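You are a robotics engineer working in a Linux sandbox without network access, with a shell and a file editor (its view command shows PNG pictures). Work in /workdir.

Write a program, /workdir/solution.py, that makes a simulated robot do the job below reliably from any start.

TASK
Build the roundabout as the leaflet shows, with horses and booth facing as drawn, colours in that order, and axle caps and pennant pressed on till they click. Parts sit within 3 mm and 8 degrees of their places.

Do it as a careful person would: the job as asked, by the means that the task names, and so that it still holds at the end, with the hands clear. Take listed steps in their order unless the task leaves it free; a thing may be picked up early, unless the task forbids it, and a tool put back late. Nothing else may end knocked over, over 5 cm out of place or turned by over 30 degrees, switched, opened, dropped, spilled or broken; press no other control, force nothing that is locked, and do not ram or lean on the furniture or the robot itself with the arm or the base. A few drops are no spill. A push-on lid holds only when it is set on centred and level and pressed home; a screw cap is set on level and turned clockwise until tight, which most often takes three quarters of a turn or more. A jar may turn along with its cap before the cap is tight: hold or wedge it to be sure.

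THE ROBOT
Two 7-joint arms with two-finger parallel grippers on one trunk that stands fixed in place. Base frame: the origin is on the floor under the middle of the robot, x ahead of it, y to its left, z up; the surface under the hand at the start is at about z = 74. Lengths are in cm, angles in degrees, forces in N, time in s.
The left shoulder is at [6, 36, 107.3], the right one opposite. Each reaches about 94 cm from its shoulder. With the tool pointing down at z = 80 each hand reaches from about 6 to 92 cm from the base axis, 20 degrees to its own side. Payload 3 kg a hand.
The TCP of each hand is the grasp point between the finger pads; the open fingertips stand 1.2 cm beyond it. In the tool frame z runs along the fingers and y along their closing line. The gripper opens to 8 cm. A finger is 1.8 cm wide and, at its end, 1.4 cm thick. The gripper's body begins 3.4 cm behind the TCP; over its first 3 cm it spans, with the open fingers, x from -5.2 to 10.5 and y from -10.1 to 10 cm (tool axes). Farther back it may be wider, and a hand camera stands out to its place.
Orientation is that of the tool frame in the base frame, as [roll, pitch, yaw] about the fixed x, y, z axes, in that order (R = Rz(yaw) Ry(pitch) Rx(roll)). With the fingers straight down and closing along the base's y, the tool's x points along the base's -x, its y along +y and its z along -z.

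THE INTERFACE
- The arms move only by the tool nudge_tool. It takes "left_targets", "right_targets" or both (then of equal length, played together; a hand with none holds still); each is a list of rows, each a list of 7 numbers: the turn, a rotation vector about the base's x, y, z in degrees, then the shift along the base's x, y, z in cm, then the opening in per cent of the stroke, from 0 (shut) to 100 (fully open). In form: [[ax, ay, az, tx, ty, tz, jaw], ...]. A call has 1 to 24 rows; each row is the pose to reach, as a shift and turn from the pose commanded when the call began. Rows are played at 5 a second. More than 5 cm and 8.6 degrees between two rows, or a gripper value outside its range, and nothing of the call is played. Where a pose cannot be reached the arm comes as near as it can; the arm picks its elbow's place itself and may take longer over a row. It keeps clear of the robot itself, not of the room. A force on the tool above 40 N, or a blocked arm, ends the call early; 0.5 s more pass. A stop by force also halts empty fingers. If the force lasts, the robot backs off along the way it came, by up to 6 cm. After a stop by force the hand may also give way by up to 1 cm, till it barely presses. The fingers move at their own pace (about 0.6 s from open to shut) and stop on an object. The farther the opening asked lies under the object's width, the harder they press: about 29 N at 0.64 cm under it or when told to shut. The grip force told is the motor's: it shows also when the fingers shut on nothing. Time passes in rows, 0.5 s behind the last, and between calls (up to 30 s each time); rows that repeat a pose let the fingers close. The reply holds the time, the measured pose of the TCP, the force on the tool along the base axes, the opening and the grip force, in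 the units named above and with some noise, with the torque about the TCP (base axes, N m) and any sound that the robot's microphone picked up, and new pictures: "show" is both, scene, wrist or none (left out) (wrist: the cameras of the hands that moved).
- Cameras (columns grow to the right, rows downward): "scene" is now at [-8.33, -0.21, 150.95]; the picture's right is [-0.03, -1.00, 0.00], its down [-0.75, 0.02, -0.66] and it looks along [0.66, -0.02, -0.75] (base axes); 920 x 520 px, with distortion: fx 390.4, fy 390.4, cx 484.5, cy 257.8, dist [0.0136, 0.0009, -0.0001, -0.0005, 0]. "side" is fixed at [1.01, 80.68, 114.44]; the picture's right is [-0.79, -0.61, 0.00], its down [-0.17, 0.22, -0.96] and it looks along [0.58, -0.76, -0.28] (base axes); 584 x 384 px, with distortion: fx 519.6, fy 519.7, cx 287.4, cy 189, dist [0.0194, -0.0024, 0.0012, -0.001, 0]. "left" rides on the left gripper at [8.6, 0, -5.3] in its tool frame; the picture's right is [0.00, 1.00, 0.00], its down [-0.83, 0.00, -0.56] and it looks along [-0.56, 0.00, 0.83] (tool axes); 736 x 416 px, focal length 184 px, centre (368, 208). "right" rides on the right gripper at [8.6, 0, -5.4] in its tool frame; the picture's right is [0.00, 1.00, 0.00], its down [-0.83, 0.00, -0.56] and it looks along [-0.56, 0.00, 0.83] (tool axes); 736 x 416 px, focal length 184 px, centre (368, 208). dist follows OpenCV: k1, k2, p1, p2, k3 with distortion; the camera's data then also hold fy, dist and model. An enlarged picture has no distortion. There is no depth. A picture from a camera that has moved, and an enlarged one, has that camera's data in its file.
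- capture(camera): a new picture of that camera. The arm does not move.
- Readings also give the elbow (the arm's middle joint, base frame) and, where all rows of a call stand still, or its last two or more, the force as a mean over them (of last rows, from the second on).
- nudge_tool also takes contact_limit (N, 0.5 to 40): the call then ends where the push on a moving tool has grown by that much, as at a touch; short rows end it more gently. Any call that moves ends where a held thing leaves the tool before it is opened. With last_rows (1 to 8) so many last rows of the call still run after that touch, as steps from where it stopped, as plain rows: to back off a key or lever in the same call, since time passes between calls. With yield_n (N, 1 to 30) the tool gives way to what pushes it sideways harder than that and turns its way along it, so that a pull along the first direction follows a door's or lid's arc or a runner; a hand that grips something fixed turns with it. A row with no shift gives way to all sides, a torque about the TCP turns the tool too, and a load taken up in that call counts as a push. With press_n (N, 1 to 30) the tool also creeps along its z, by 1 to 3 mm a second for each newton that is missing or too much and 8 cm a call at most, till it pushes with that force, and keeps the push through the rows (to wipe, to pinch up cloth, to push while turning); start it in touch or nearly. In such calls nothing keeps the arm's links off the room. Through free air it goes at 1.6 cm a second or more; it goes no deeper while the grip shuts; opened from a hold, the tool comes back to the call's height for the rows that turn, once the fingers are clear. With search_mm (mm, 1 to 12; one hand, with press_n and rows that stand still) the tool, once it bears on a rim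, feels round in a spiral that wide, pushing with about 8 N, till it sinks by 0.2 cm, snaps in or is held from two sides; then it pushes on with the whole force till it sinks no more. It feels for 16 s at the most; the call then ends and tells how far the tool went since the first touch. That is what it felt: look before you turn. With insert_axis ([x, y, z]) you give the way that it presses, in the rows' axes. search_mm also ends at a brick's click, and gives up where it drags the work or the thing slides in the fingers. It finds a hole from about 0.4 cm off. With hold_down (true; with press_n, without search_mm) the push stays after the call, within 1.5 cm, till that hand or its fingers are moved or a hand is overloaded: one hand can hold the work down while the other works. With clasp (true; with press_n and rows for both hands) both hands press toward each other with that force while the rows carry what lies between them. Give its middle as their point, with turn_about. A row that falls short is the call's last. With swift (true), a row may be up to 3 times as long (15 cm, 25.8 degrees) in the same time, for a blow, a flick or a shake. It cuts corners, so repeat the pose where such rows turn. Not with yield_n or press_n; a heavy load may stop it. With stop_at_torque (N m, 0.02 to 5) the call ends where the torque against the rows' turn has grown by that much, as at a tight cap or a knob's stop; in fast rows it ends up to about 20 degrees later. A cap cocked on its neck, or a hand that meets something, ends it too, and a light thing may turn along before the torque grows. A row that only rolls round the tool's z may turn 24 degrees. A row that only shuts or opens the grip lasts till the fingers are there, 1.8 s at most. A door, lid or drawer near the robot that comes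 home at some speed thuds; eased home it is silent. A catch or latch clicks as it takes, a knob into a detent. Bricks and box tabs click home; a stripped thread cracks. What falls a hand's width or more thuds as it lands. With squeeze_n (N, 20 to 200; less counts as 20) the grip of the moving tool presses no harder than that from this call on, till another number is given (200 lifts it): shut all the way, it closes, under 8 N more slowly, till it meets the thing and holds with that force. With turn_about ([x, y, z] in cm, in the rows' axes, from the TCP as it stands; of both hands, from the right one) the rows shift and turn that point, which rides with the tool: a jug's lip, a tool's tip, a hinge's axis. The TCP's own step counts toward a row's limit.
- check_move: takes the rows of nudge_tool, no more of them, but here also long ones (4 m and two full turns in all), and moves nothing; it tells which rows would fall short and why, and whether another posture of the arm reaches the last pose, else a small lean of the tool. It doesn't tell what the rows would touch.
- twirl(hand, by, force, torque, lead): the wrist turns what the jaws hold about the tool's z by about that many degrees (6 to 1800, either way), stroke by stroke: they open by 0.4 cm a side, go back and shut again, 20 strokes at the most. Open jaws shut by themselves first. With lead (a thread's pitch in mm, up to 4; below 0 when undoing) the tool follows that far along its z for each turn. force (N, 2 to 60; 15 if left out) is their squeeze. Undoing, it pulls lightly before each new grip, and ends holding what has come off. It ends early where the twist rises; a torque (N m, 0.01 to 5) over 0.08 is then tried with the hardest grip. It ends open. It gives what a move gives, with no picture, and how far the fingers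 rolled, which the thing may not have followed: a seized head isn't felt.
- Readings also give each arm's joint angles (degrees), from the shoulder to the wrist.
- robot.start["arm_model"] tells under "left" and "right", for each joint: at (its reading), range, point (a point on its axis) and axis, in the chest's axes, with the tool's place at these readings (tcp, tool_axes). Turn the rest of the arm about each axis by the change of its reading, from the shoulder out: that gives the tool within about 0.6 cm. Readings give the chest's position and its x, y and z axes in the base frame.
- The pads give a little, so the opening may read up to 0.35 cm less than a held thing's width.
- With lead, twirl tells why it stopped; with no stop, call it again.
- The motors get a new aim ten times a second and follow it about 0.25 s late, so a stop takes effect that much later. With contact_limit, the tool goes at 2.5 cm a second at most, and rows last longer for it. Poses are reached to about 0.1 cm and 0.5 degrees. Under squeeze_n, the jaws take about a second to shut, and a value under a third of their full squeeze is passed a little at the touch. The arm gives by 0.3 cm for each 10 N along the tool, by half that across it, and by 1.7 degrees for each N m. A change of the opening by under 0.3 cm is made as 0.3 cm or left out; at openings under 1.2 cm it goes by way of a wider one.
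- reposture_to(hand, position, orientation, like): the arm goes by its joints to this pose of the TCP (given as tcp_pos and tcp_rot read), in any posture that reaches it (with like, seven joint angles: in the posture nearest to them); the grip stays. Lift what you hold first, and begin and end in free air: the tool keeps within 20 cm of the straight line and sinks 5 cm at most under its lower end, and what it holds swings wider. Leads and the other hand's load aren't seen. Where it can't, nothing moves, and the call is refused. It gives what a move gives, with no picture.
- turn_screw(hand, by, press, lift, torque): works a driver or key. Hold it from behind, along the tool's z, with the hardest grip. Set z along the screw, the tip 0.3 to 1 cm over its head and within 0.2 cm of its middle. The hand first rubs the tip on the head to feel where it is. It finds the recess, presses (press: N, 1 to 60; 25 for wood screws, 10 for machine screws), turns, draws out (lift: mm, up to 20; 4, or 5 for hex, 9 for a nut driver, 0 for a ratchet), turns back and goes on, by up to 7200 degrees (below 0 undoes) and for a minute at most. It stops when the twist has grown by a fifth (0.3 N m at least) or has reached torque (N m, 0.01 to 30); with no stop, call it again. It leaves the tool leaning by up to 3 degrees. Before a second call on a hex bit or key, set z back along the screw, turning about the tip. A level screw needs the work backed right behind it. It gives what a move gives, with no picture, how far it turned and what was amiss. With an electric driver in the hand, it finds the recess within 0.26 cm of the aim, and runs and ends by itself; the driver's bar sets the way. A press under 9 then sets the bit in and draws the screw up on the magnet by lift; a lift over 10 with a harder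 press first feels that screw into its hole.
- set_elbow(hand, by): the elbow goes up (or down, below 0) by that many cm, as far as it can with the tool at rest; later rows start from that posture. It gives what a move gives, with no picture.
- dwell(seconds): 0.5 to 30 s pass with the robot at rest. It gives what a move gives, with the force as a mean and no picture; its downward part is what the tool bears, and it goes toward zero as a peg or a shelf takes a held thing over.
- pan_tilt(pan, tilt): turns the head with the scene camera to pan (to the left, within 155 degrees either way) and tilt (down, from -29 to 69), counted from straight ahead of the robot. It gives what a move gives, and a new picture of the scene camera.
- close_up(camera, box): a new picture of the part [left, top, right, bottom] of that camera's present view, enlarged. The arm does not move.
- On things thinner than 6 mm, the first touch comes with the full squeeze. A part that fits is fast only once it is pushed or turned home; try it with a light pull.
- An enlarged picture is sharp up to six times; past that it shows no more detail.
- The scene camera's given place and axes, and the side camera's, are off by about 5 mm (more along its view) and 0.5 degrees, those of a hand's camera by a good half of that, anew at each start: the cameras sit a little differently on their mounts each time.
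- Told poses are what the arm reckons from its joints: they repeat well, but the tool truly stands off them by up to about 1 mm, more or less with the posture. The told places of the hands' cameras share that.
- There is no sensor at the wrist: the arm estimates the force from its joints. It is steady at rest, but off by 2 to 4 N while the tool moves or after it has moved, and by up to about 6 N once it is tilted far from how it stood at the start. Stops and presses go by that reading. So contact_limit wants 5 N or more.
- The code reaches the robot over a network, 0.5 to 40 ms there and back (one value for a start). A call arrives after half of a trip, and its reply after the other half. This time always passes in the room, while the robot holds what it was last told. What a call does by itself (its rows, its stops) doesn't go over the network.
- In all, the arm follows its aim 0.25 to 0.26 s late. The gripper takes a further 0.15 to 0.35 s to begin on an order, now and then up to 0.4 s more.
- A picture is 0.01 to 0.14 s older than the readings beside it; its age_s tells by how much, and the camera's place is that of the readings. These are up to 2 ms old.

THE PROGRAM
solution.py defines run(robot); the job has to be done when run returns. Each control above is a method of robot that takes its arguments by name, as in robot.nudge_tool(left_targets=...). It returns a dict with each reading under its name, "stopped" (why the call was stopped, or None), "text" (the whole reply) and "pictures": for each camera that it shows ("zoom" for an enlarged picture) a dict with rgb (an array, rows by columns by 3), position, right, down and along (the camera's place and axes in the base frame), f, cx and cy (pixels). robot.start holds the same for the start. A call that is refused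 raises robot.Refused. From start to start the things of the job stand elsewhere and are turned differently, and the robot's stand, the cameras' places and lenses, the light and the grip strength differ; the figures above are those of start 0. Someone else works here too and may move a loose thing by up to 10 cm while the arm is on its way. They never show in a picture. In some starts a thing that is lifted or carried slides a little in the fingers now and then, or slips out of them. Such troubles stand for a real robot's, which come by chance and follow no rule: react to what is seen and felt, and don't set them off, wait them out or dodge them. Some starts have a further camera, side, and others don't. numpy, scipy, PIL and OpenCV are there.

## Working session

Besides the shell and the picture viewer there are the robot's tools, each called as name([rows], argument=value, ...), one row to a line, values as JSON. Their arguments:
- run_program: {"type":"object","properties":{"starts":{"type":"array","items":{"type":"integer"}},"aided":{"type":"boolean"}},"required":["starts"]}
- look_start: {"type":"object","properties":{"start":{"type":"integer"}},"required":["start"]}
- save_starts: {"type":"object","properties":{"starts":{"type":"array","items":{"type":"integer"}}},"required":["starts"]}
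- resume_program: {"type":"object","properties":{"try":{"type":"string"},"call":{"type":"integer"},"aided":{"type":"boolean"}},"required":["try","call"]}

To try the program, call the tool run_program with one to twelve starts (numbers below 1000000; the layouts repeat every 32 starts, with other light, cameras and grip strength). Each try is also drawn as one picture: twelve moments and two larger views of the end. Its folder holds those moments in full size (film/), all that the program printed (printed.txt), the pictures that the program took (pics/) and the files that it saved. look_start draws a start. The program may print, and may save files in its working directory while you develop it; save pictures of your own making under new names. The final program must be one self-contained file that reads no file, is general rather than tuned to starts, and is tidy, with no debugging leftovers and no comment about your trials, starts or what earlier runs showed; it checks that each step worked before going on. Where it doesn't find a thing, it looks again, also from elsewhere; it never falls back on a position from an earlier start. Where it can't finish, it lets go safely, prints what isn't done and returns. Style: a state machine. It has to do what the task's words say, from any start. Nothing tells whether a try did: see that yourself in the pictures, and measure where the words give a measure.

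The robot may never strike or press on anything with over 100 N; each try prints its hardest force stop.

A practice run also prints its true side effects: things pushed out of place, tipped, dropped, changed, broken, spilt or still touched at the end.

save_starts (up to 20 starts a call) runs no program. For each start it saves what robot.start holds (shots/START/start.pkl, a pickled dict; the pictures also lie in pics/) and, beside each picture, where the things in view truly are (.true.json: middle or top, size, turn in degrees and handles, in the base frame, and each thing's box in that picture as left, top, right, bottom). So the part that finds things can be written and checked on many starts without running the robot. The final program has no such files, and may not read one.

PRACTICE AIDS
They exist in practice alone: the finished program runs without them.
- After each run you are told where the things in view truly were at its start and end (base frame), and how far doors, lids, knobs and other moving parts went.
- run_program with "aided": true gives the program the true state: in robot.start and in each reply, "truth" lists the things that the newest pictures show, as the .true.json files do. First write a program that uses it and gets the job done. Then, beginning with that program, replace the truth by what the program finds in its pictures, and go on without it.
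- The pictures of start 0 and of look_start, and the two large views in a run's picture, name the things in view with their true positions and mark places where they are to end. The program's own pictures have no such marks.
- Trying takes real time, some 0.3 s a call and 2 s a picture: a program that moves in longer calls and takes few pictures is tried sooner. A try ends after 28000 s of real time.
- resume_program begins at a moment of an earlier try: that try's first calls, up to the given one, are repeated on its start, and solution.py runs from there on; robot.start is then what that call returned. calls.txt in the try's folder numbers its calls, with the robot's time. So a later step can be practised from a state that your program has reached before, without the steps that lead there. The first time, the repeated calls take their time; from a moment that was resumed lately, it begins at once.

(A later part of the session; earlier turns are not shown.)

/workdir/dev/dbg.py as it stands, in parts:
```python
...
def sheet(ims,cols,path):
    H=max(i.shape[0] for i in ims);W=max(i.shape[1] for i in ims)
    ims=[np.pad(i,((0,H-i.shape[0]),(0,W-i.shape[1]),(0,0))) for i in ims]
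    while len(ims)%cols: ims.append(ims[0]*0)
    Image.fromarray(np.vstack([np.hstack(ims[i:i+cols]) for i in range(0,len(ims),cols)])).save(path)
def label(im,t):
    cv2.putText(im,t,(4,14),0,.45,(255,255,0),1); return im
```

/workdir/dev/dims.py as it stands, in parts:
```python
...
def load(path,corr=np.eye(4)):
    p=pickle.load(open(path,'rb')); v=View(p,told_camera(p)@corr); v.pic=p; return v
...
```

```bash
cd /workdir; ls; ls dev dev/src runs; cat dev/build.sh; cat dev/src/a_geometry.py
```

```text
dev
pics
runs
shots
solution.py
start0
dev:
base_fit.pkl
build.sh
cal0.pkl
dbg.py
dims.py
env.py
kin0.py
lib0.py
m0.png
m1.png
m2.png
m3.png
mont.py
pan0.png
pan1.png
pan2.png
s1.png
s2.png
sheet.py
src
t1.py
t2.py
t3.py
t4.py
t5.py
x_collect.py

dev/src:
a_geometry.py
c_fit.py
f_arm.py

runs:
003_start0
004_start0
005_start0
006_start0
007_start0
008_start0
009_start0
009_start1
009_start18
009_start2
#!/bin/bash
# usage: build.sh [extra files...]
cd /workdir/dev; cat src/[a-x]_*.py "$@" > ../solution.py
import functools
import itertools
from dataclasses import dataclass, field

import cv2
import numpy as np
from scipy.spatial.transform import Rotation

X, Y, Z = np.eye(3)


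# ---------------------------------------------------------------------------------------------
# Poses (4 x 4 matrices; cm and degrees)
# ---------------------------------------------------------------------------------------------

def pose(rotation, position):
    matrix = np.eye(4)
    matrix[:3, :3], matrix[:3, 3] = rotation, position
    return matrix


def shift(x=0.0, y=0.0, z=0.0):
    return pose(np.eye(3), (x, y, z))


def turn(axis, degrees=1.0):
    return pose(cv2.Rodrigues(np.radians(np.asarray(axis, float) * degrees))[0], (0, 0, 0))


def inverse(matrix):
    return pose(matrix[:3, :3].T, -matrix[:3, :3].T @ matrix[:3, 3])


def carry(matrix, points):
    return np.asarray(points) @ matrix[:3, :3].T + matrix[:3, 3]


def nudged(matrix, step):
    """The pose shifted by step[:3] and turned about its own origin by step[3:], in outer axes."""
    return pose(turn(step[3:])[:3, :3] @ matrix[:3, :3], matrix[:3, 3] + step[:3])


def difference(start, end):
    """The step that nudges the one pose into the other."""
    spin = Rotation.from_matrix(end[:3, :3] @ start[:3, :3].T).as_rotvec(degrees=True)
    return np.concatenate([end[:3, 3] - start[:3, 3], spin])


def length(vector):
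    return np.linalg.norm(vector, axis=-1)


def unit(vector):
    return vector / np.maximum(length(vector), 1e-12)[..., None]


def heading(vector):
    return np.degrees(np.arctan2(vector[1], vector[0]))


def wrapped(degrees, period=360.0):
    return (degrees + period / 2) % period - period / 2


def tilt(matrix):
    """The angle between a pose's z axis and the vertical."""
    return np.degrees(np.arccos(np.clip(matrix[2, 2], -1, 1)))


# ---------------------------------------------------------------------------------------------
# Meshes
# ---------------------------------------------------------------------------------------------

RED, TEAL, YELLOW, BRASS, CREAM, PURPLE, STEEL, BLACK, TABLE = range(9)


def lathe(profile, colours, at=(0.0, 0.0), sides=32):
    """A solid turned from a closed (radius, height) profile that runs outward along its foot.

    There is one colour for all, or one for each stretch of the profile; a tuple gives stripes."""
    angles = np.arange(sides) * 2 * np.pi / sides
    vertices = [(at[0] + max(r, 1e-3) * np.cos(a), at[1] + max(r, 1e-3) * np.sin(a), z)
                for r, z in profile for a in angles]
    faces = []
    for low in range(len(profile)):
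        high = (low + 1) % len(profile)
        colour = colours[low] if isinstance(colours, list) else colours
        stripes = colour if isinstance(colour, tuple) else (colour,)
        for side in range(sides):
            following = (side + 1) % sides
            corners = [low * sides + side, low * sides + following,
                       high * sides + following, high * sides + side]
            faces.append((corners, stripes[side * len(stripes) // sides]))
    return np.array(vertices), faces


def prism(outline, low, high, colour, frame=np.eye(4)):
    """A solid drawn out along the frame's z from an anticlockwise outline."""
    count = len(outline)
    vertices = carry(frame, [(x, y, z) for z in (low, high) for x, y in outline])
    faces = [(list(range(count))[::-1], colour), (list(range(count, 2 * count)), colour)]
    faces += [([i, (i + 1) % count, count + (i + 1) % count, count + i], colour)
              for i in range(count)]
    return vertices, faces


def rectangle(half_x, half_y, corner=0.0, steps=1, at=(0.0, 0.0)):
    """An outline with square, cut (one step) or rounded corners."""
    angles = np.linspace(0, np.pi / 2, steps + 1) if corner else [0.0]
    return [(at[0] + sx * (half_x - corner) + corner * np.cos(a + quarter * np.pi / 2),
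             at[1] + sy * (half_y - corner) + corner * np.sin(a + quarter * np.pi / 2))
            for quarter, (sx, sy) in enumerate(((1, 1), (-1, 1), (-1, -1), (1, -1)))
            for a in angles]


def circle(radius, at=(0.0, 0.0), sides=12):
    return [(at[0] + radius * np.cos(a), at[1] + radius * np.sin(a))
            for a in np.arange(sides) * 2 * np.pi / sides]


def patch(outline, height, colour, frame=np.eye(4)):
    """A flat mark, such as the mouth of a hole, that faces along the frame's z."""
    return (carry(frame, [(x, y, height + 0.002) for x, y in outline]),
            [(list(range(len(outline))), colour)])


def triangulate(points, normal):
    """Index triples that fill a flat polygon, by clipping its ears."""
    left, triangles = list(range(len(points))), []
    while len(left) > 4 or (len(left) == 4 and len(points) > 4):
        for k in range(len(left)):
            ear = [left[k - 1], left[k], left[(k + 1) % len(left)]]
            corners = points[ear]
            inward = np.cross(normal, np.roll(corners, -1, axis=0) - corners)
            others = points[[i for i in left if i not in ear]]
            inside = (((others[:, None] - corners) * inward).sum(-1) > 0).all(1)
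            if (corners[2] - corners[0]) @ inward[0] > 0 and not inside.any():
                break
        triangles.append(ear)
        left.pop(k)
    return triangles + [[left[0], left[i], left[i + 1]] for i in range(1, len(left) - 1)]


class Mesh:
    """Coloured triangles, and the edges between them that can show in a picture."""

    def __init__(self, *solids):
        triangles, colours, edges = [], [], []
        for vertices, faces in solids:
            sides = {}
            for corners, colour in faces:
                points = vertices[corners]
                normal = unit(np.cross(points, np.roll(points, -1, axis=0)).sum(0))
                for triple in triangulate(points, normal):
                    triangles.append(points[triple])
                    colours.append(colour)
                for pair in zip(corners, corners[1:] + corners[:1]):
                    sides.setdefault(tuple(sorted(pair)), []).append((normal, colour))
            for (a, b), meeting in sides.items():
                (first, colour), (second, other) = meeting[0], meeting[-1]
                sharp = len(meeting) == 1 or colour != other or first @ second < 0.8
                edges.append(np.concatenate([vertices[a], vertices[b], first, second, [sharp]]))
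        triangles, edges = np.array(triangles), np.array(edges)
        areas = length(np.cross(triangles[:, 1] - triangles[:, 0], triangles[:, 2] - triangles[:, 0]))
        self.triangles, self.colours = triangles[areas > 1e-3], np.array(colours)[areas > 1e-3]
        self.starts, self.ends = edges[:, 0:3], edges[:, 3:6]
        self.normals, self.sharp = (edges[:, 6:9], edges[:, 9:12]), edges[:, 12] > 0
        self.vertices = np.unique(self.triangles.reshape(-1, 3).round(3), axis=0)
        self.middle = (self.vertices.min(0) + self.vertices.max(0)) / 2
        self.radius = length(self.vertices - self.middle).max()


def cast(triangles, rays):
    """Along each ray from the origin: how many ray lengths to the first triangle, and which."""
    a, b, c = triangles.transpose(1, 0, 2)
    normals = np.cross(b - a, c - a)
    offsets = (normals * a).sum(1)
    facing = np.flatnonzero(offsets < 0)
    depth, which = np.full(len(rays), np.inf), np.full(len(rays), -1)
    a, b, c = a[facing], b[facing], c[facing]
    single = rays.astype(np.float32)
    inside = np.ones((len(rays), len(facing)), bool)
    for first, second in ((a, b), (b, c), (c, a)):
        inside &= single @ np.cross(first, second).astype(np.float32).T <= 0
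    ray, face = np.nonzero(inside)
    face = facing[face]
    reach = offsets[face] / np.minimum((normals[face] * rays[ray]).sum(1), -1e-12)
    order = np.argsort(-reach)
    depth[ray[order]], which[ray[order]] = reach[order], face[order]
    return depth, which
```

```bash
cd /workdir; cat dev/src/c_fit.py; cat dev/src/f_arm.py
```

```text
# ---------------------------------------------------------------------------------------------
# Pictures, and fitting meshes to their edges
# ---------------------------------------------------------------------------------------------

def told_camera(picture):
    axes = np.column_stack([picture["right"], picture["down"], picture["along"]])
    return pose(Rotation.from_matrix(axes).as_matrix(), picture["position"])


class View:
    """A picture with the pose of its camera, and of the hand that bears the camera."""

    def __init__(self, picture, camera, tool=None):
        self.rgb, self.camera, self.tool = picture["rgb"], camera, tool
        self.focal, self.centre = picture["f"], np.array([picture["cx"], picture["cy"]]) - 0.5
        self.size = np.array(self.rgb.shape[1::-1])
        self.shades = np.log(cv2.GaussianBlur(self.rgb.astype(np.float32), (0, 0), 0.8) + 16)
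        self.screens = []

    def pixels(self, local):
        return self.centre + self.focal * local[..., :2] / np.maximum(local[..., 2:], 1e-3)

    def project(self, points):
        return self.pixels(carry(inverse(self.camera), points))

    def rays(self, pixels):
        flat = (np.asarray(pixels, float) - self.centre) / self.focal
        return np.concatenate([flat, np.ones_like(flat[..., :1])], axis=-1)

    def on_level(self, pixels, height):
        """Where the rays through these pixels meet a level plane."""
        rays = self.rays(pixels) @ self.camera[:3, :3].T
        return self.camera[:3, 3] + rays * (height - self.camera[2, 3]) / rays[..., 2:]

    def shows(self, pixels, margin=0.0):
        return ((pixels >= margin) & (pixels <= self.size - 1 - margin)).all(-1)

    def screen(self, mesh, where):
        """Notes a thing that hides what lies behind it."""
        self.screens.append(carry(inverse(self.camera) @ where, mesh.triangles))


def sample(image, pixels):
    pixels = pixels.astype(np.float32)
    return cv2.remap(image, pixels[..., 0], pixels[..., 1], cv2.INTER_LINEAR,
                     borderMode=cv2.BORDER_REPLICATE)


@dataclass
class Contour:
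    """Points on the visible edges of a mesh, and where the picture has an edge next to each."""
    edge: np.ndarray
    fraction: np.ndarray
    points: np.ndarray
    pixels: np.ndarray
    across: np.ndarray
    weight: np.ndarray
    offset: np.ndarray = None
    strength: np.ndarray = None


def contour(mesh, local, view, spacing=6.0):
    """The visible edges of a mesh whose pose is given in the camera's frame."""
    eye = inverse(local)[:3, 3]
    first, second = (((eye - mesh.starts) * normals).sum(1) > 0 for normals in mesh.normals)
    edges = np.flatnonzero((first != second) | (mesh.sharp & first))
    spans = view.pixels(carry(local, mesh.ends[edges])) - view.pixels(carry(local, mesh.starts[edges]))
    shares = np.minimum(length(spans) / spacing, 80)
    counts = np.where(shares > 0.15, np.ceil(shares), 0).astype(int)
    index = np.repeat(np.arange(len(edges)), counts)
    fraction = (np.arange(len(index)) - (np.cumsum(counts) - counts)[index] + 0.5) / counts[index]
    edge = edges[index]
    points = mesh.starts[edge] + (mesh.ends[edge] - mesh.starts[edge]) * fraction[:, None]
    rays = carry(local, points)
    pixels = view.pixels(rays)
    seen = np.flatnonzero(view.shows(pixels, 3) & (rays[:, 2] > 1))
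    depth, _ = cast(np.concatenate([carry(local, mesh.triangles), *view.screens]), rays[seen])
    seen = seen[(1 - depth) * length(rays[seen]) < 0.04]
    across = unit(spans[index] @ np.array([[0.0, 1.0], [-1.0, 0.0]]))
    weight = shares[index] / counts[index]
    return Contour(edge[seen], fraction[seen], points[seen], pixels[seen], across[seen], weight[seen])


def find_edges(line, view, reach):
    """Looks across the contour, so many pixels either way, for the nearest clear edge."""
    if not len(line.points):
        line.offset = line.strength = np.zeros(0)
        return line
    steps = np.arange(-np.ceil(reach) - 3, np.ceil(reach) + 4)
    along = line.across @ np.array([[0.0, 1.0], [-1.0, 0.0]])
    track = line.pixels[:, None] + line.across[:, None] * steps[:, None]
    profile = sum(sample(view.shades, track + side * along[:, None]) for side in (-1.5, 0, 1.5)) / 3
    slope = length(profile[:, 2:] - profile[:, :-2]) / 2
    before, here, after = slope[:, :-2], slope[:, 1:-1], slope[:, 2:]
    steps = steps[2:-2]
    clear = here / (here + EDGE_SLOPE)
    merit = clear * (here >= before) * (here >= after) * np.exp(-0.5 * (steps / reach) ** 2)
    rows, best = np.arange(len(merit)), merit.argmax(1)
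    before, here, after = before[rows, best], here[rows, best], after[rows, best]
    line.offset = steps[best] + np.clip((after - before) / (2 * (2 * here - before - after) + 1e-9), -1, 1)
    line.strength = np.clip((here / EDGE_SLOPE - 0.25) * 2, 0, 1) * (merit[rows, best] > 0)
    return line


EDGE_SLOPE = 0.04


def align(tracks, spread, reaches, start=None, spacing=6.0):
    """Finds the parameters that lay meshes on the edges of their pictures.

    A track is (mesh, view, place), where place(parameters) is the mesh's pose in the view's
    camera frame. The parameters are expected within their spread of zero."""
    spread = np.asarray(spread, float)
    values = np.zeros(len(spread)) if start is None else np.array(start, float)
    free = np.flatnonzero(spread > 0)
    for reach in reaches:
        lines = [find_edges(contour(mesh, place(values), view, spacing), view, reach)
                 for mesh, view, place in tracks]

        def misses(trial):
            return np.concatenate([
                ((view.pixels(carry(place(trial), line.points)) - line.pixels) * line.across).sum(1)
                - line.offset for (_, view, place), line in zip(tracks, lines)])

        miss = misses(values)
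        probes = np.diag(spread * 1e-3)[free]
        slopes = np.column_stack([(misses(values + probe) - miss) * 1e3 for probe in probes])
        trust = np.concatenate([line.weight * line.strength for line in lines]) * EDGE_TRUST
        step = np.zeros(len(free))
        for scale in np.geomspace(reach, max(reach / 4, 0.7), 6):
            weight = trust / (1 + ((miss + slopes @ step) / scale) ** 2) ** 2
            step = np.linalg.solve((slopes.T * weight) @ slopes + np.eye(len(free)),
                                   -(slopes.T * weight) @ miss - values[free] / spread[free])
        values[free] += step * spread[free]
    return values


EDGE_TRUST = 0.1


def support(mesh, where, view, spacing=5.0):
    """The share of a mesh's visible edges that the picture bears out."""
    line = find_edges(contour(mesh, inverse(view.camera) @ where, view, spacing), view, 2.0)
    close = np.exp(-0.5 * (line.offset / 1.3) ** 2)
    return (line.weight * line.strength * close).sum() / (line.weight.sum() + 3)


def refine(mesh, guess, views, spread, error, spacing=6.0):
    """Fits a pose that is off by some error (cm), within a spread of three shifts and turns."""
    scale = max(view.focal / length(guess[:3, 3] - view.camera[:3, 3]) for view in views)
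    reaches = np.geomspace(np.clip(error * scale, 3, 40), 2, 5)
    tracks = [(mesh, view, lambda step, back=inverse(view.camera): back @ nudged(guess, step))
              for view in views]
    return nudged(guess, align(tracks, spread, reaches, spacing=spacing))


# ---------------------------------------------------------------------------------------------
# Arms
# ---------------------------------------------------------------------------------------------

STROKE = 8.0
FINGERS_DOWN = turn(Y, 180)


def hand_pose(position, yaw=0.0, lean=0.0):
    """Fingers down, the camera looking toward the yaw; a lean over zero lowers the camera."""
    return shift(*position) @ turn(Z, yaw) @ turn(Y, -lean) @ FINGERS_DOWN


def hand_yaw(tool):
    return heading(tool[:3, 1]) - 90.0


class Kinematics:
    """The arm's joints as robot.start tells them; works on many postures at once."""

    def __init__(self, start, side):
        model = start["arm_model"][side]
        chest = pose(np.array(start["chest axes"]).T, start["chest position"])
        self.points = carry(chest, model["point"])
        self.axes = unit(np.array(model["axis"]) @ chest[:3, :3].T)
        self.tool = chest @ pose(np.array(model["tool_axes"]).T, model["tcp"])
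        self.told, self.limits = np.array(model["at"]), np.array(model["range"])
        self.shoulder = self.points[0]
        self.sense = np.sign(self.axes[0, 2])

    def forward(self, joints):
        """The tool's pose, and a point and the axis of each joint."""
        frame = np.tile(np.eye(4), (len(joints), 1, 1))
        points, axes = [], []
        for point, axis, angle in zip(self.points, self.axes, np.radians(joints - self.told).T):
            points.append(frame[:, :3, :3] @ point + frame[:, :3, 3])
            axes.append(frame[:, :3, :3] @ axis)
            step = np.tile(np.eye(4), (len(joints), 1, 1))
            step[:, :3, :3] = Rotation.from_rotvec(angle[:, None] * axis).as_matrix()
            step[:, :3, 3] = point - step[:, :3, :3] @ point
            frame = frame @ step
        return frame @ self.tool, np.stack(points, 1), np.stack(axes, 1)

    def bearing(self, position):
        return heading((np.asarray(position) - self.shoulder).T)

    def wrist_turn(self, tool):
        """The hand's yaw, counted on the branch that the last joint's range allows."""
        middle = self.bearing(tool[:3, 3]) - self.sense * self.limits[6].mean()
        return middle + wrapped(hand_yaw(tool) - middle)

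    def seed(self, tool):
        """The plain posture, elbow up, from which a pose is sought."""
        bearing = self.bearing(tool[:3, 3] - WRIST_LENGTH * tool[:3, 2])
        swing = self.sense * bearing / 2
        return [swing, 15, swing, 115, 0, 45, self.sense * (bearing - self.wrist_turn(tool))]

    def solve(self, tools, seeds=None, rounds=14):
        """Joint angles for the poses, and by how much each pose is missed."""
        tools = np.array(tools)
        joints = np.array([self.seed(tool) for tool in tools] if seeds is None else seeds, float)
        for _ in range(rounds):
            reached, points, axes = self.forward(joints)
            spin = Rotation.from_matrix(tools[:, :3, :3] @ reached[:, :3, :3].transpose(0, 2, 1))
            miss = np.concatenate([tools[:, :3, 3] - reached[:, :3, 3], 20 * spin.as_rotvec()], 1)
            slopes = np.concatenate([np.cross(axes, reached[:, None, :3, 3] - points), 20 * axes], 2)
            gram = slopes.transpose(0, 2, 1) @ slopes + 2.0 * np.eye(6)
            step = np.degrees(slopes @ np.linalg.solve(gram, miss[..., None]))[..., 0]
            joints += step / np.maximum(1, np.abs(step).max(1, keepdims=True) / 20)
        return joints, length(miss)


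WRIST_LENGTH = 20.7


class Arm:
    """One arm with its gripper and its hand camera."""

    def __init__(self, robot, side):
        self.robot, self.side = robot, side
        self.kinematics = Kinematics(robot.start, side)
        self.jaw = STROKE
        self.read(robot.start)
        self.told_mount = inverse(self.tool) @ told_camera(robot.start["pictures"][side])
        self.mount = self.told_mount

    def read(self, reply):
        side = self.side
        spin = Rotation.from_euler("xyz", reply[f"{side}_tcp_rot"], degrees=True)
        self.tool = pose(spin.as_matrix(), reply[f"{side}_tcp_pos"])
        self.joints = np.array(reply[f"{side}_joint angles"])
        self.opening = reply[f"{side}_opening"]
        self.force = np.array(reply[f"{side}_force"])
        self.stopped, self.text = reply["stopped"], reply["text"]

    def between(self, start, end, fractions):
        """Poses on the straight way between two, the wrist turning the way that it can."""
        yaws = [self.kinematics.wrist_turn(tool) for tool in (start, end)]
        first, last = (turn(Z, -yaw) @ pose(tool[:3, :3], (0, 0, 0))
                       for yaw, tool in zip(yaws, (start, end)))
        lean = difference(first, last)
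        return [shift(*(start[:3, 3] + f * (end[:3, 3] - start[:3, 3])))
                @ turn(Z, yaws[0] + f * (yaws[1] - yaws[0])) @ nudged(first, f * lean)
                for f in fractions]

    def steps(self, start, end, stride):
        """The way between two poses, cut into steps that a row may take."""
        fine = [start] + self.between(start, end, np.linspace(0, 1, 5)[1:])
        spin = 4 * max(length(difference(a, b)[3:]) for a, b in zip(fine, fine[1:]))
        count = int(np.ceil(max(length(end[:3, 3] - start[:3, 3]) / stride, spin / 8.0, 1e-3)))
        return self.between(start, end, np.arange(1, count + 1) / count)

    def move(self, *waypoints, jaw=None, stride=4.5, rest=1, **options):
        """Goes through the poses and rests for some rows; tells whether it got there."""
        self.jaw = self.jaw if jaw is None else float(np.clip(jaw, 0, STROKE))
        way = [self.tool]
        for waypoint in waypoints:
            way += self.steps(way[-1], waypoint, stride)
        way = way[1:] + way[-1:] * rest
        while way:
            count = min(len(way), 24, *(i for i, tool in enumerate(way)
                                        if length(difference(self.tool, tool)[3:]) > 150), 24)
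            batch, way = way[:max(count, 1)], way[max(count, 1):]
            rows = [[*map(float, np.roll(difference(self.tool, tool), 3)), 100 * self.jaw / STROKE]
                    for tool in batch]
            self.read(self.robot.nudge_tool(**{f"{self.side}_targets": rows}, **options))
            if self.stopped or length(difference(self.tool, batch[-1]) * (1, 1, 1, .2, .2, .2)) > 0.45:
                return False
        return True

    def look(self, points=None, margin=0.0):
        """A picture of the hand camera, enlarged so that it just shows the points."""
        if points is None:
            picture = self.robot.capture(camera=self.side)["pictures"][self.side]
        else:
            whole = View(self.robot.start["pictures"][self.side], self.tool @ self.mount)
            box = zoom_box(whole, points, margin)
            picture = self.robot.close_up(camera=self.side, box=box)["pictures"]["zoom"]
        tool = told_camera(picture) @ inverse(self.told_mount)
        return View(picture, tool @ self.mount, tool)


def zoom_box(view, points, margin):
    """The part of a view, of the view's own shape, that holds the points and a margin (cm)."""
    local = carry(inverse(view.camera), np.reshape(points, (-1, 3)))
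    pixels, border = view.pixels(local), margin * view.focal / np.maximum(local[:, 2:], 1)
    low, high = (np.clip(edge, 0, view.size) for edge in ((pixels - border).min(0), (pixels + border).max(0)))
    half = view.size / 2 * np.clip(((high - low) / view.size).max(), 1 / 6, 1)
    middle = np.clip((low + high) / 2, half, view.size - half)
    return [int(round(edge)) for edge in (*(middle - half), *(middle + half))]
```

```bash
cd /workdir; cat dev/env.py dev/dbg.py dev/x_collect.py dev/dims.py dev/t2.py dev/t5.py
```

```text
import glob as _g
for _f in sorted(_g.glob('/workdir/dev/src/[a-x]_*.py'))+['/workdir/dev/dbg.py']:
    exec(compile(open(_f).read(),_f,'exec'))
import pickle,glob,os,sys,time,json
from PIL import Image
np.set_printoptions(precision=3,suppress=True,linewidth=170)
def overlay(view,items,scale=1,gain=1.5,flip=True,crop=None):
    im=np.clip(view.rgb.astype(np.float32)*gain,0,255).astype(np.uint8)
    im=cv2.resize(im,None,fx=scale,fy=scale,interpolation=cv2.INTER_CUBIC)
    for mesh,T in items:
        l=contour(mesh,inverse(view.camera)@T,view,4/scale)
        for p in (l.pixels+.5)*scale-.5:
            x,y=int(round(p[0])),int(round(p[1]))
            im[y:y+1,x:x+1]=(0,255,0)
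    if crop is not None:
        im=im[:,max(0,im.shape[1]//2-crop*scale//2):im.shape[1]//2+crop*scale//2]
    return np.ascontiguousarray(im[::-1,::-1] if flip else im)
def sheet(ims,cols,path):
    H=max(i.shape[0] for i in ims);W=max(i.shape[1] for i in ims)
    ims=[np.pad(i,((0,H-i.shape[0]),(0,W-i.shape[1]),(0,0))) for i in ims]
    while len(ims)%cols: ims.append(ims[0]*0)
    Image.fromarray(np.vstack([np.hstack(ims[i:i+cols]) for i in range(0,len(ims),cols)])).save(path)
def label(im,t):
    cv2.putText(im,t,(4,14),0,.45,(255,255,0),1); return im

import pickle
def keep(name,v,arm):
    pickle.dump(dict(rgb=v.rgb,f=v.focal,cx=v.centre[0]+.5,cy=v.centre[1]+.5,camera=v.camera,tool=v.tool,opening=arm.opening,side=arm.side,joints=arm.joints,told_mount=arm.told_mount),open(name+'.pkl','wb'))
def run(robot):
    L,R=Arm(robot,'left'),Arm(robot,'right')
    p=robot.start['pictures']['right']; v=View(p,told_camera(p))
    s=v.shades; m=((np.minimum(s[...,0],s[...,2])-s[...,1])>0.12).astype(np.uint8)
    n,lab,st,cen=cv2.connectedComponentsWithStats(cv2.morphologyEx(m,cv2.MORPH_OPEN,np.ones((3,3))))
    k=1+st[1:,4].argmax(); yy,xx=np.nonzero(lab==k); P=v.on_level(np.c_[xx,yy],75.9); c=(P.min(0)+P.max(0))/2; print('base',c)
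    if not(58<c[0]<80 and -8<c[1]<12): print('BAD'); c=np.array([66,5,76.])
    park={L:hand_pose((42,42,105)),R:hand_pose((45,-33,105))}
    R.move(park[R])
    for A,y in((L,c[1]+14),(R,c[1]-25)):
        for i,x in enumerate((c[0]-19,c[0]+1)):
            A.move(hand_pose((x,y,103)),rest=2)
            pts=[(x+dx,y+dy,74) for dx in((-15,17) if i==0 else(-6,28)) for dy in(-25,25)]
            keep(f'survey_{A.side}{i}',A.look(pts),A)
        b=A.kinematics.bearing(c); at=c+8*unit((A.kinematics.shoulder-c)*(1,1,0)); at[2]=93
        corners=[c+(dx,dy,0) for dx in(-6,6) for dy in(-9,9)]
        for i,(dy,off) in enumerate(((-70,0),(0,0),(70,0),(0,9))):
            t=hand_pose(at+off*np.array([-np.sin(np.radians(b)),np.cos(np.radians(b)),0])*(1 if A is L else -1),b+dy)
            ok=A.move(t,rest=2,jaw=8 if i<3 else 3)
            q,e=A.kinematics.solve([t]); print(A.side,ok,A.joints,q[0].round(1),e.round(3),difference(t,A.tool).round(2))
            keep(f'cal_{A.side}{i}',A.look(corners,0.5),A)
        A.move(hand_pose((c[0]-28,y,95),b,-15),rest=2)
        for i,j in enumerate((3,8)):
            A.move(jaw=j,rest=4)
            keep(f'fing_{A.side}{i}',A.look(carry(A.tool,[(0,j/2+1.5,0),(0,-j/2-1.5,0)]),.3),A)
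        A.move(park[A])
    r=robot.close_up(camera='scene',box=[260,100,780,400]); pickle.dump(r['pictures']['zoom'],open('scene.pkl','wb'))
from env import *
def load(path,corr=np.eye(4)):
    p=pickle.load(open(path,'rb')); v=View(p,told_camera(p)@corr); v.pic=p; return v
def fitdims(build,dims,tracks,spread,reaches,dspread=0.1,x0=None,fixed=(),spacing=5):
    """tracks: (view, place(x))"""
    names=[k for k in dims if k not in fixed]; d=dict(dims); d0=dict(dims)
    spread=np.asarray(spread,float); x=np.zeros(len(spread)) if x0 is None else np.array(x0,float); free=np.flatnonzero(spread>0)
    for reach in reaches:
        m=build(**d); ms=[build(**{**d,k:d[k]+1e-3}) for k in names]
        lines=[find_edges(contour(m,pl(x),v,spacing),v,reach) for v,pl in tracks]
        def miss(m,x):
            return np.concatenate([((v.pixels(carry(pl(x),m.starts[l.edge]+(m.ends[l.edge]-m.starts[l.edge])*l.fraction[:,None]))-l.pixels)*l.across).sum(1)-l.offset for (v,pl),l in zip(tracks,lines)])
        r=miss(m,x)
        J=np.column_stack([(miss(m,x+p)-r)*1e3 for p in np.diag(spread*1e-3)[free]]+[(miss(mm,x)-r)*1e3*dspread for mm in ms])
        tr=np.concatenate([l.weight*l.strength for l in lines])*0.3
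        cur=np.concatenate([x[free]/spread[free],[(d[k]-d0[k])/dspread for k in names]]); st=np.zeros(J.shape[1])
        for sc in np.geomspace(reach,max(reach/4,.7),6):
            w=tr/(1+((r+J@st)/sc)**2)**2
            H=(J.T*w)@J+np.eye(len(st)); st=np.linalg.solve(H,-(J.T*w)@r-cur)
        x[free]+=st[:len(free)]*spread[free]
        for k,s in zip(names,st[len(free):]): d[k]+=s*dspread
    sd=np.sqrt(np.diag(np.linalg.inv(H)))[len(free):]*dspread
    print(', '.join(f'{k}={d[k]:.3f}(±{s:.3f})' for k,s in zip(names,sd)),' rms',np.sqrt((w*r*r).sum()/w.sum()).round(2))
    return d,x
from dims import *
def pin(r,z0,z1,tip,rt,at): return lathe([(0,z0),(r,z0),(r,z1-tip),(rt,z1),(0,z1)],STEEL,at,16)
def build(cx,hx,hy,rc,rh,rm,hm,tm,rmt,xi,xc,rs,hs,ra,hi,hc,ta,rat,xb,yb,db,rp,hp,tp,rpt):
    S=[prism(rectangle(hx,hy,rc,4,(cx,0)),-0.1,0,PURPLE),prism(rectangle(hx+.1,hy+.1,.5,1,(cx,0)),-1.4,-.4,BLACK)]
    S+=[patch(circle(rh,(cx+1.27*i,1.27*j)),0,BLACK) for i in range(-6,7) for j in range(-4,5) if j or i not in(-2,-1,3,5,6)]
    S+=[pin(rm,0,hm,tm,rmt,(0,0))]
    for x,h in((xi,hi),(xc,hc)):
        S+=[lathe([(0,0),(rs,0),(rs,hs),(0,hs)],BRASS,(x,0),24),pin(ra,hs,h,ta,rat,(x,0))]
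    S+=[pin(rp,0,hp,tp,rpt,(xb+s*db,yb)) for s in(-1,1)]
    return Mesh(*S)
dims=dict(cx=1.7,hx=8.7,hy=6,rc=.5,rh=.21,rm=.3,hm=10.6,tm=.3,rmt=.15,xi=5.5,xc=8.65,rs=.5,hs=.8,ra=.2,hi=2.7,hc=2.7,ta=.25,rat=.1,xb=8.35,yb=4.4,db=.8,rp=.16,hp=.75,tp=.25,rpt=.07)
if __name__=='__main__':
    R='../runs/007_start0/'
    names=[f'{k}{i}' for i in range(5) for k in('base','basez','mast')]
    V=[load(R+n+'.pkl') for n in names]
    B0=shift(65.0,8.2,75.6)@turn(Z,-90)
    m=build(**dims)
    Ts=[]
    for i in range(5):
        T=refine(m,B0,[V[3*i]],[.3,.3,.3,.5,.5,1],.35);T=refine(m,T,[V[3*i]],[.3,.3,.3,.5,.5,1],.1); Ts.append(T); print(difference(B0,T),support(m,T,V[3*i]))
    # joint: x = cam corr(6), base(4), per-pose tool offsets (5x3)
    from scipy.optimize import least_squares
    def place(i,v):
        return lambda x: inverse(shift(*x[10+3*i:13+3*i])@v.camera@nudged(np.eye(4),x[:6]))@nudged(B0,np.r_[x[6:9],0,0,x[9]])
    spread=np.r_[[.3]*3,[.4]*3,1,1,.3,2,[.02]*15]
    def res(x): return np.concatenate([difference(place(i,V[3*i])(x),inverse(V[3*i].camera)@Ts[i])/np.r_[[.005]*3,[.03]*3] for i in range(5)]+[x/spread])
    x=least_squares(res,np.zeros(25)).x; print(x)
    d,x=fitdims(build,dims,[(v,place(k//3,v)) for k,v in enumerate(V)],spread,[12,10,8,6,4,3,2,2],x0=x,dspread=.2)
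    print(x); pickle.dump((d,x),open('base_fit.pkl','wb'))
    m=build(**d); ims=[]
    for k in (0,3,2,5,8,13):
        v=V[k]; ims.append(overlay(v,[(m,v.camera@place(k//3,v)(x))],crop=600))
    sheet(ims,3,'s1.png')
from dims import *
import t2
C,B=pickle.load(open('cal0.pkl','rb'))
R7='../runs/007_start0/';R8='../runs/008_start0/'
def tube(R,r,z0,z1,c,col): return lathe([(r,z0),(R,z0),(R,z1-c),(R-c,z1),(r,z1)],col)
def polar(r,a): return (r*np.cos(np.radians(a)),r*np.sin(np.radians(a)))
def collar(R,r,h,c): return Mesh(tube(R,r,0,h,c,STEEL))
def gear(n):
    def f(R,t,Rh,h,r,c,rh,ph): return Mesh(lathe([(Rh,0),(R,0),(R,t),(Rh,t)],BRASS,sides=48),tube(Rh,r,0,h,c,BRASS),*[patch(circle(rh,polar(ph,360/n*(k+ (0 if n==4 else 0))),16),t,TABLE) for k in range(n)])
    return f
def crank(R,z0,z1,r,rp,xh,rh,h,c): return Mesh(tube(R,r,z0,z1,.03,RED),lathe([(r,0),(rp,0),(rp,z0),(r,z0)],STEEL),lathe([(0,z1),(rh,z1),(rh,h-c),(rh-c,h),(0,h)],BLACK,(xh,0),16))
def deck(R,Rc,t,tr,Rh,h,r,c,ph,rh,Rp,dp,rp,hp,tp):
    S=[lathe([(Rc,0),(R,0),(R,tr),(Rc,tr)],PURPLE,sides=64),lathe([(Rh,0),(Rc,0),(Rc,t),(Rh,t)],CREAM,sides=64),tube(Rh,r,0,h,c,BRASS)]
    S+=[patch(circle(rh,polar(ph,30*k)),t,BLACK) for k in range(12)]
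    S+=[t2.pin(rp,t,hp,tp,rp/2,carry(turn(Z,60*k+30),[Rp,s*dp,0])[:2]) for k in range(6) for s in(-1,1)]
    return Mesh(*S)
def drum(R,r,h,c): return Mesh(lathe([(r,0),(R,0),(R,h-c),(R-c,h),(r,h)],(RED,CREAM)*6,sides=24))
def canopy(R,zs,Rh,zc,h,r,c): return Mesh(lathe([(Rh,0),(R,0),(R,zs),(Rh,zc)],(RED,CREAM)*8,sides=48),tube(Rh,r,zc-.3,h,c,BRASS))
def cap(R,h,c,cz): return Mesh(lathe([(0,0),(R,0),(R,h-cz),(R-c,h),(0,h)],TEAL))
SIDE=turn(X,90)
def booth(hx,hy,c,hw,rx,ry,h): return Mesh(prism(rectangle(hx,hy,c),0,hw,CREAM),prism([(-rx,hw),(rx,hw),(0,h)],-ry,ry,RED,SIDE))
def pennant(R,h,c,r,rp,hp,f0,f1,fx,fz): return Mesh(lathe([(0,.6),(r,.6),(r,0),(R,0),(R,h-c),(R-c,h),(0,h)],BRASS),lathe([(0,h),(rp,h),(rp,hp),(0,hp)],BRASS,sides=12),prism([(rp,f0),(fx,fz),(rp,f1)],-.03,.03,TEAL,SIDE))
jobs=dict(
 collar=(collar,dict(R=.9,r=.35,h=.8,c=.04),(63.5,-6.7,61),[R7+'collar0',R7+'collar70']),
 gear=(gear(6),dict(R=3.45,t=.3,Rh=.85,h=2.4,r=.35,c=.04,rh=.62,ph=2.1),(44.8,17.3,26),[R7+'gear0',R7+'gear70']),
 idler=(gear(4),dict(R=1.8,t=.3,Rh=.6,h=1.1,r=.24,c=.04,rh=.35,ph=1.1),(43,-3,-11),[R7+'idler0',R7+'idler70']),
 crank=(crank,dict(R=1.8,z0=.9,z1=1.15,r=.24,rp=1.35,xh=1.4,rh=.35,h=3,c=.1),(53,-29.7,108),[R7+'crank0',R7+'crank70',R8+'low_crank']),
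 drum=(drum,dict(R=1.2,r=.34,h=2.2,c=.05),(58.7,-12.6,60),[R7+'drumR0',R7+'drumR70']),
 canopy=(canopy,dict(R=5.7,zs=.5,Rh=.9,zc=2,h=2.7,r=.35,c=.05),(82.7,-31.7,-91),[R7+'canopy0',R7+'canopy-60']),
 cap=(cap,dict(R=.65,h=1.1,c=.15,cz=.15),(71.7,-20.4,0),[R7+'cap0',R7+'cap70']),
 booth=(booth,dict(hx=1.37,hy=1,c=.1,hw=3.3,rx=1.5,ry=1.1,h=4.3),(42.5,-9.6,164),[R7+'booth0',R7+'booth70',R8+'low_booth']),
 deck=(deck,dict(R=6.15,Rc=5.85,t=.3,tr=.3,Rh=1,h=2,r=.35,c=.05,ph=2.3,rh=.2,Rp=4.8,dp=.85,rp=.14,hp=.85,tp=.15),(63.5,29.1,-28),[R7+'deck0',R7+'deck-60',R7+'deckz0',R7+'deckz-60']),
)
if __name__=='__main__':
  ims=[]
  for n in sys.argv[1:]:
    b,d,(x,y,yaw),files=jobs[n]; V=[load(f+'.pkl',C if n!='deck' else np.eye(4)) for f in files]
    T0=shift(x,y,74)@turn(Z,yaw); k=len(V)
    def place(i,v): return lambda x: inverse(shift(*x[4+3*i:7+3*i])@v.camera)@nudged(T0,np.r_[x[:3],0,0,x[3]])
    e=.015 if n!='deck' else .15
    spread=np.r_[.15,.15,.15,2,[e]*(3*k)]
    print(n,end=': ')
    d,xx=fitdims(b,d,[(v,place(i,v)) for i,v in enumerate(V)],spread,[20,16,12,10,8,6,4,3,2,2],dspread=.06)
    print('   ',xx[:4])
    for i,v in enumerate(V[:3]): ims.append(label(overlay(v,[(b(**d),v.camera@place(i,v)(xx))],crop=440,gain=1.8),n))
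  sheet(ims,4,'s1.png')
```

```bash
cd /workdir/dev; cat > v1.py <<'EOF'
from env import *
for s in (0,1):
    ims=[]
    for n in ['survey_left0','survey_left1','survey_right0','survey_right1']:
        p=pickle.load(open(f'../runs/009_start{s}/{n}.pkl','rb')); ims.append(label(np.ascontiguousarray(p['rgb'][::-1,::-1]),n+f" f={p['f']:.0f}"))
    sheet(ims,2,f's{s+1}.png')
EOF
python v1.py; cat ../runs/009_start1/printed.txt
```

```text
base [64.80574034  5.89144836 75.9       ]
left True [ 12.4  16.4  15.2 119.8  -6.3  44.6 -65.8] [ 15.2  16.3  12.3 119.8  -4.9  44.4 -66.6] [0.] [-0.01 -0.01 -0.02  0.2  -0.03 -0.19]
left True [ 20.6  15.8   6.7 120.2  -2.7  44.    1.9] [ 15.1  16.3  12.3 119.8  -4.9  44.4   3.4] [0.] [-0.03  0.02 -0.01 -0.09 -0.18  0.11]
left True [ 28.8  15.8  -1.7 120.    0.3  44.2  69.6] [ 15.1  16.3  12.3 119.8  -4.9  44.4  73.3] [0.] [ 0.01 -0.02  0.01  0.2  -0.22 -0.29]
left True [ 13.9  17.    4.5 118.   -1.8  45.3  -7.5] [ 10.3  17.1   8.3 118.3  -3.4  44.8  -6.5] [0.] [0.04 0.04 0.04 0.05 0.31 0.21]
right True [ 24.9  25.6  11.6 105.5  -6.7  49.6  74.2] [ 21.3  25.9  15.6 105.4  -8.8  49.8  75.6] [0.] [-0.01 -0.02  0.   -0.06 -0.08  0.04]
right True [ 15.1  27.1  22.5 104.9 -12.9  50.8   8.1] [ 21.3  25.9  15.6 105.4  -8.8  49.8   5.6] [0.] [ 0.02  0.03  0.04 -0.03  0.22  0.04]
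right True [  5.2  29.4  33.6 105.  -20.2  51.5 -57.1] [ 21.3  26.   15.6 105.4  -8.8  49.8 -64.4] [0.] [-0.03 -0.02  0.    0.12 -0.07 -0.16]
right True [ 8.400e+00  2.790e+01  2.130e+01  1.034e+02 -1.270e+01  5.110e+01
 -1.000e-01] [ 16.5  26.6  12.1 103.9  -7.   50.3  -3.6] [0.] [-0.01  0.04 -0.02 -0.14  0.02  0.14]
```

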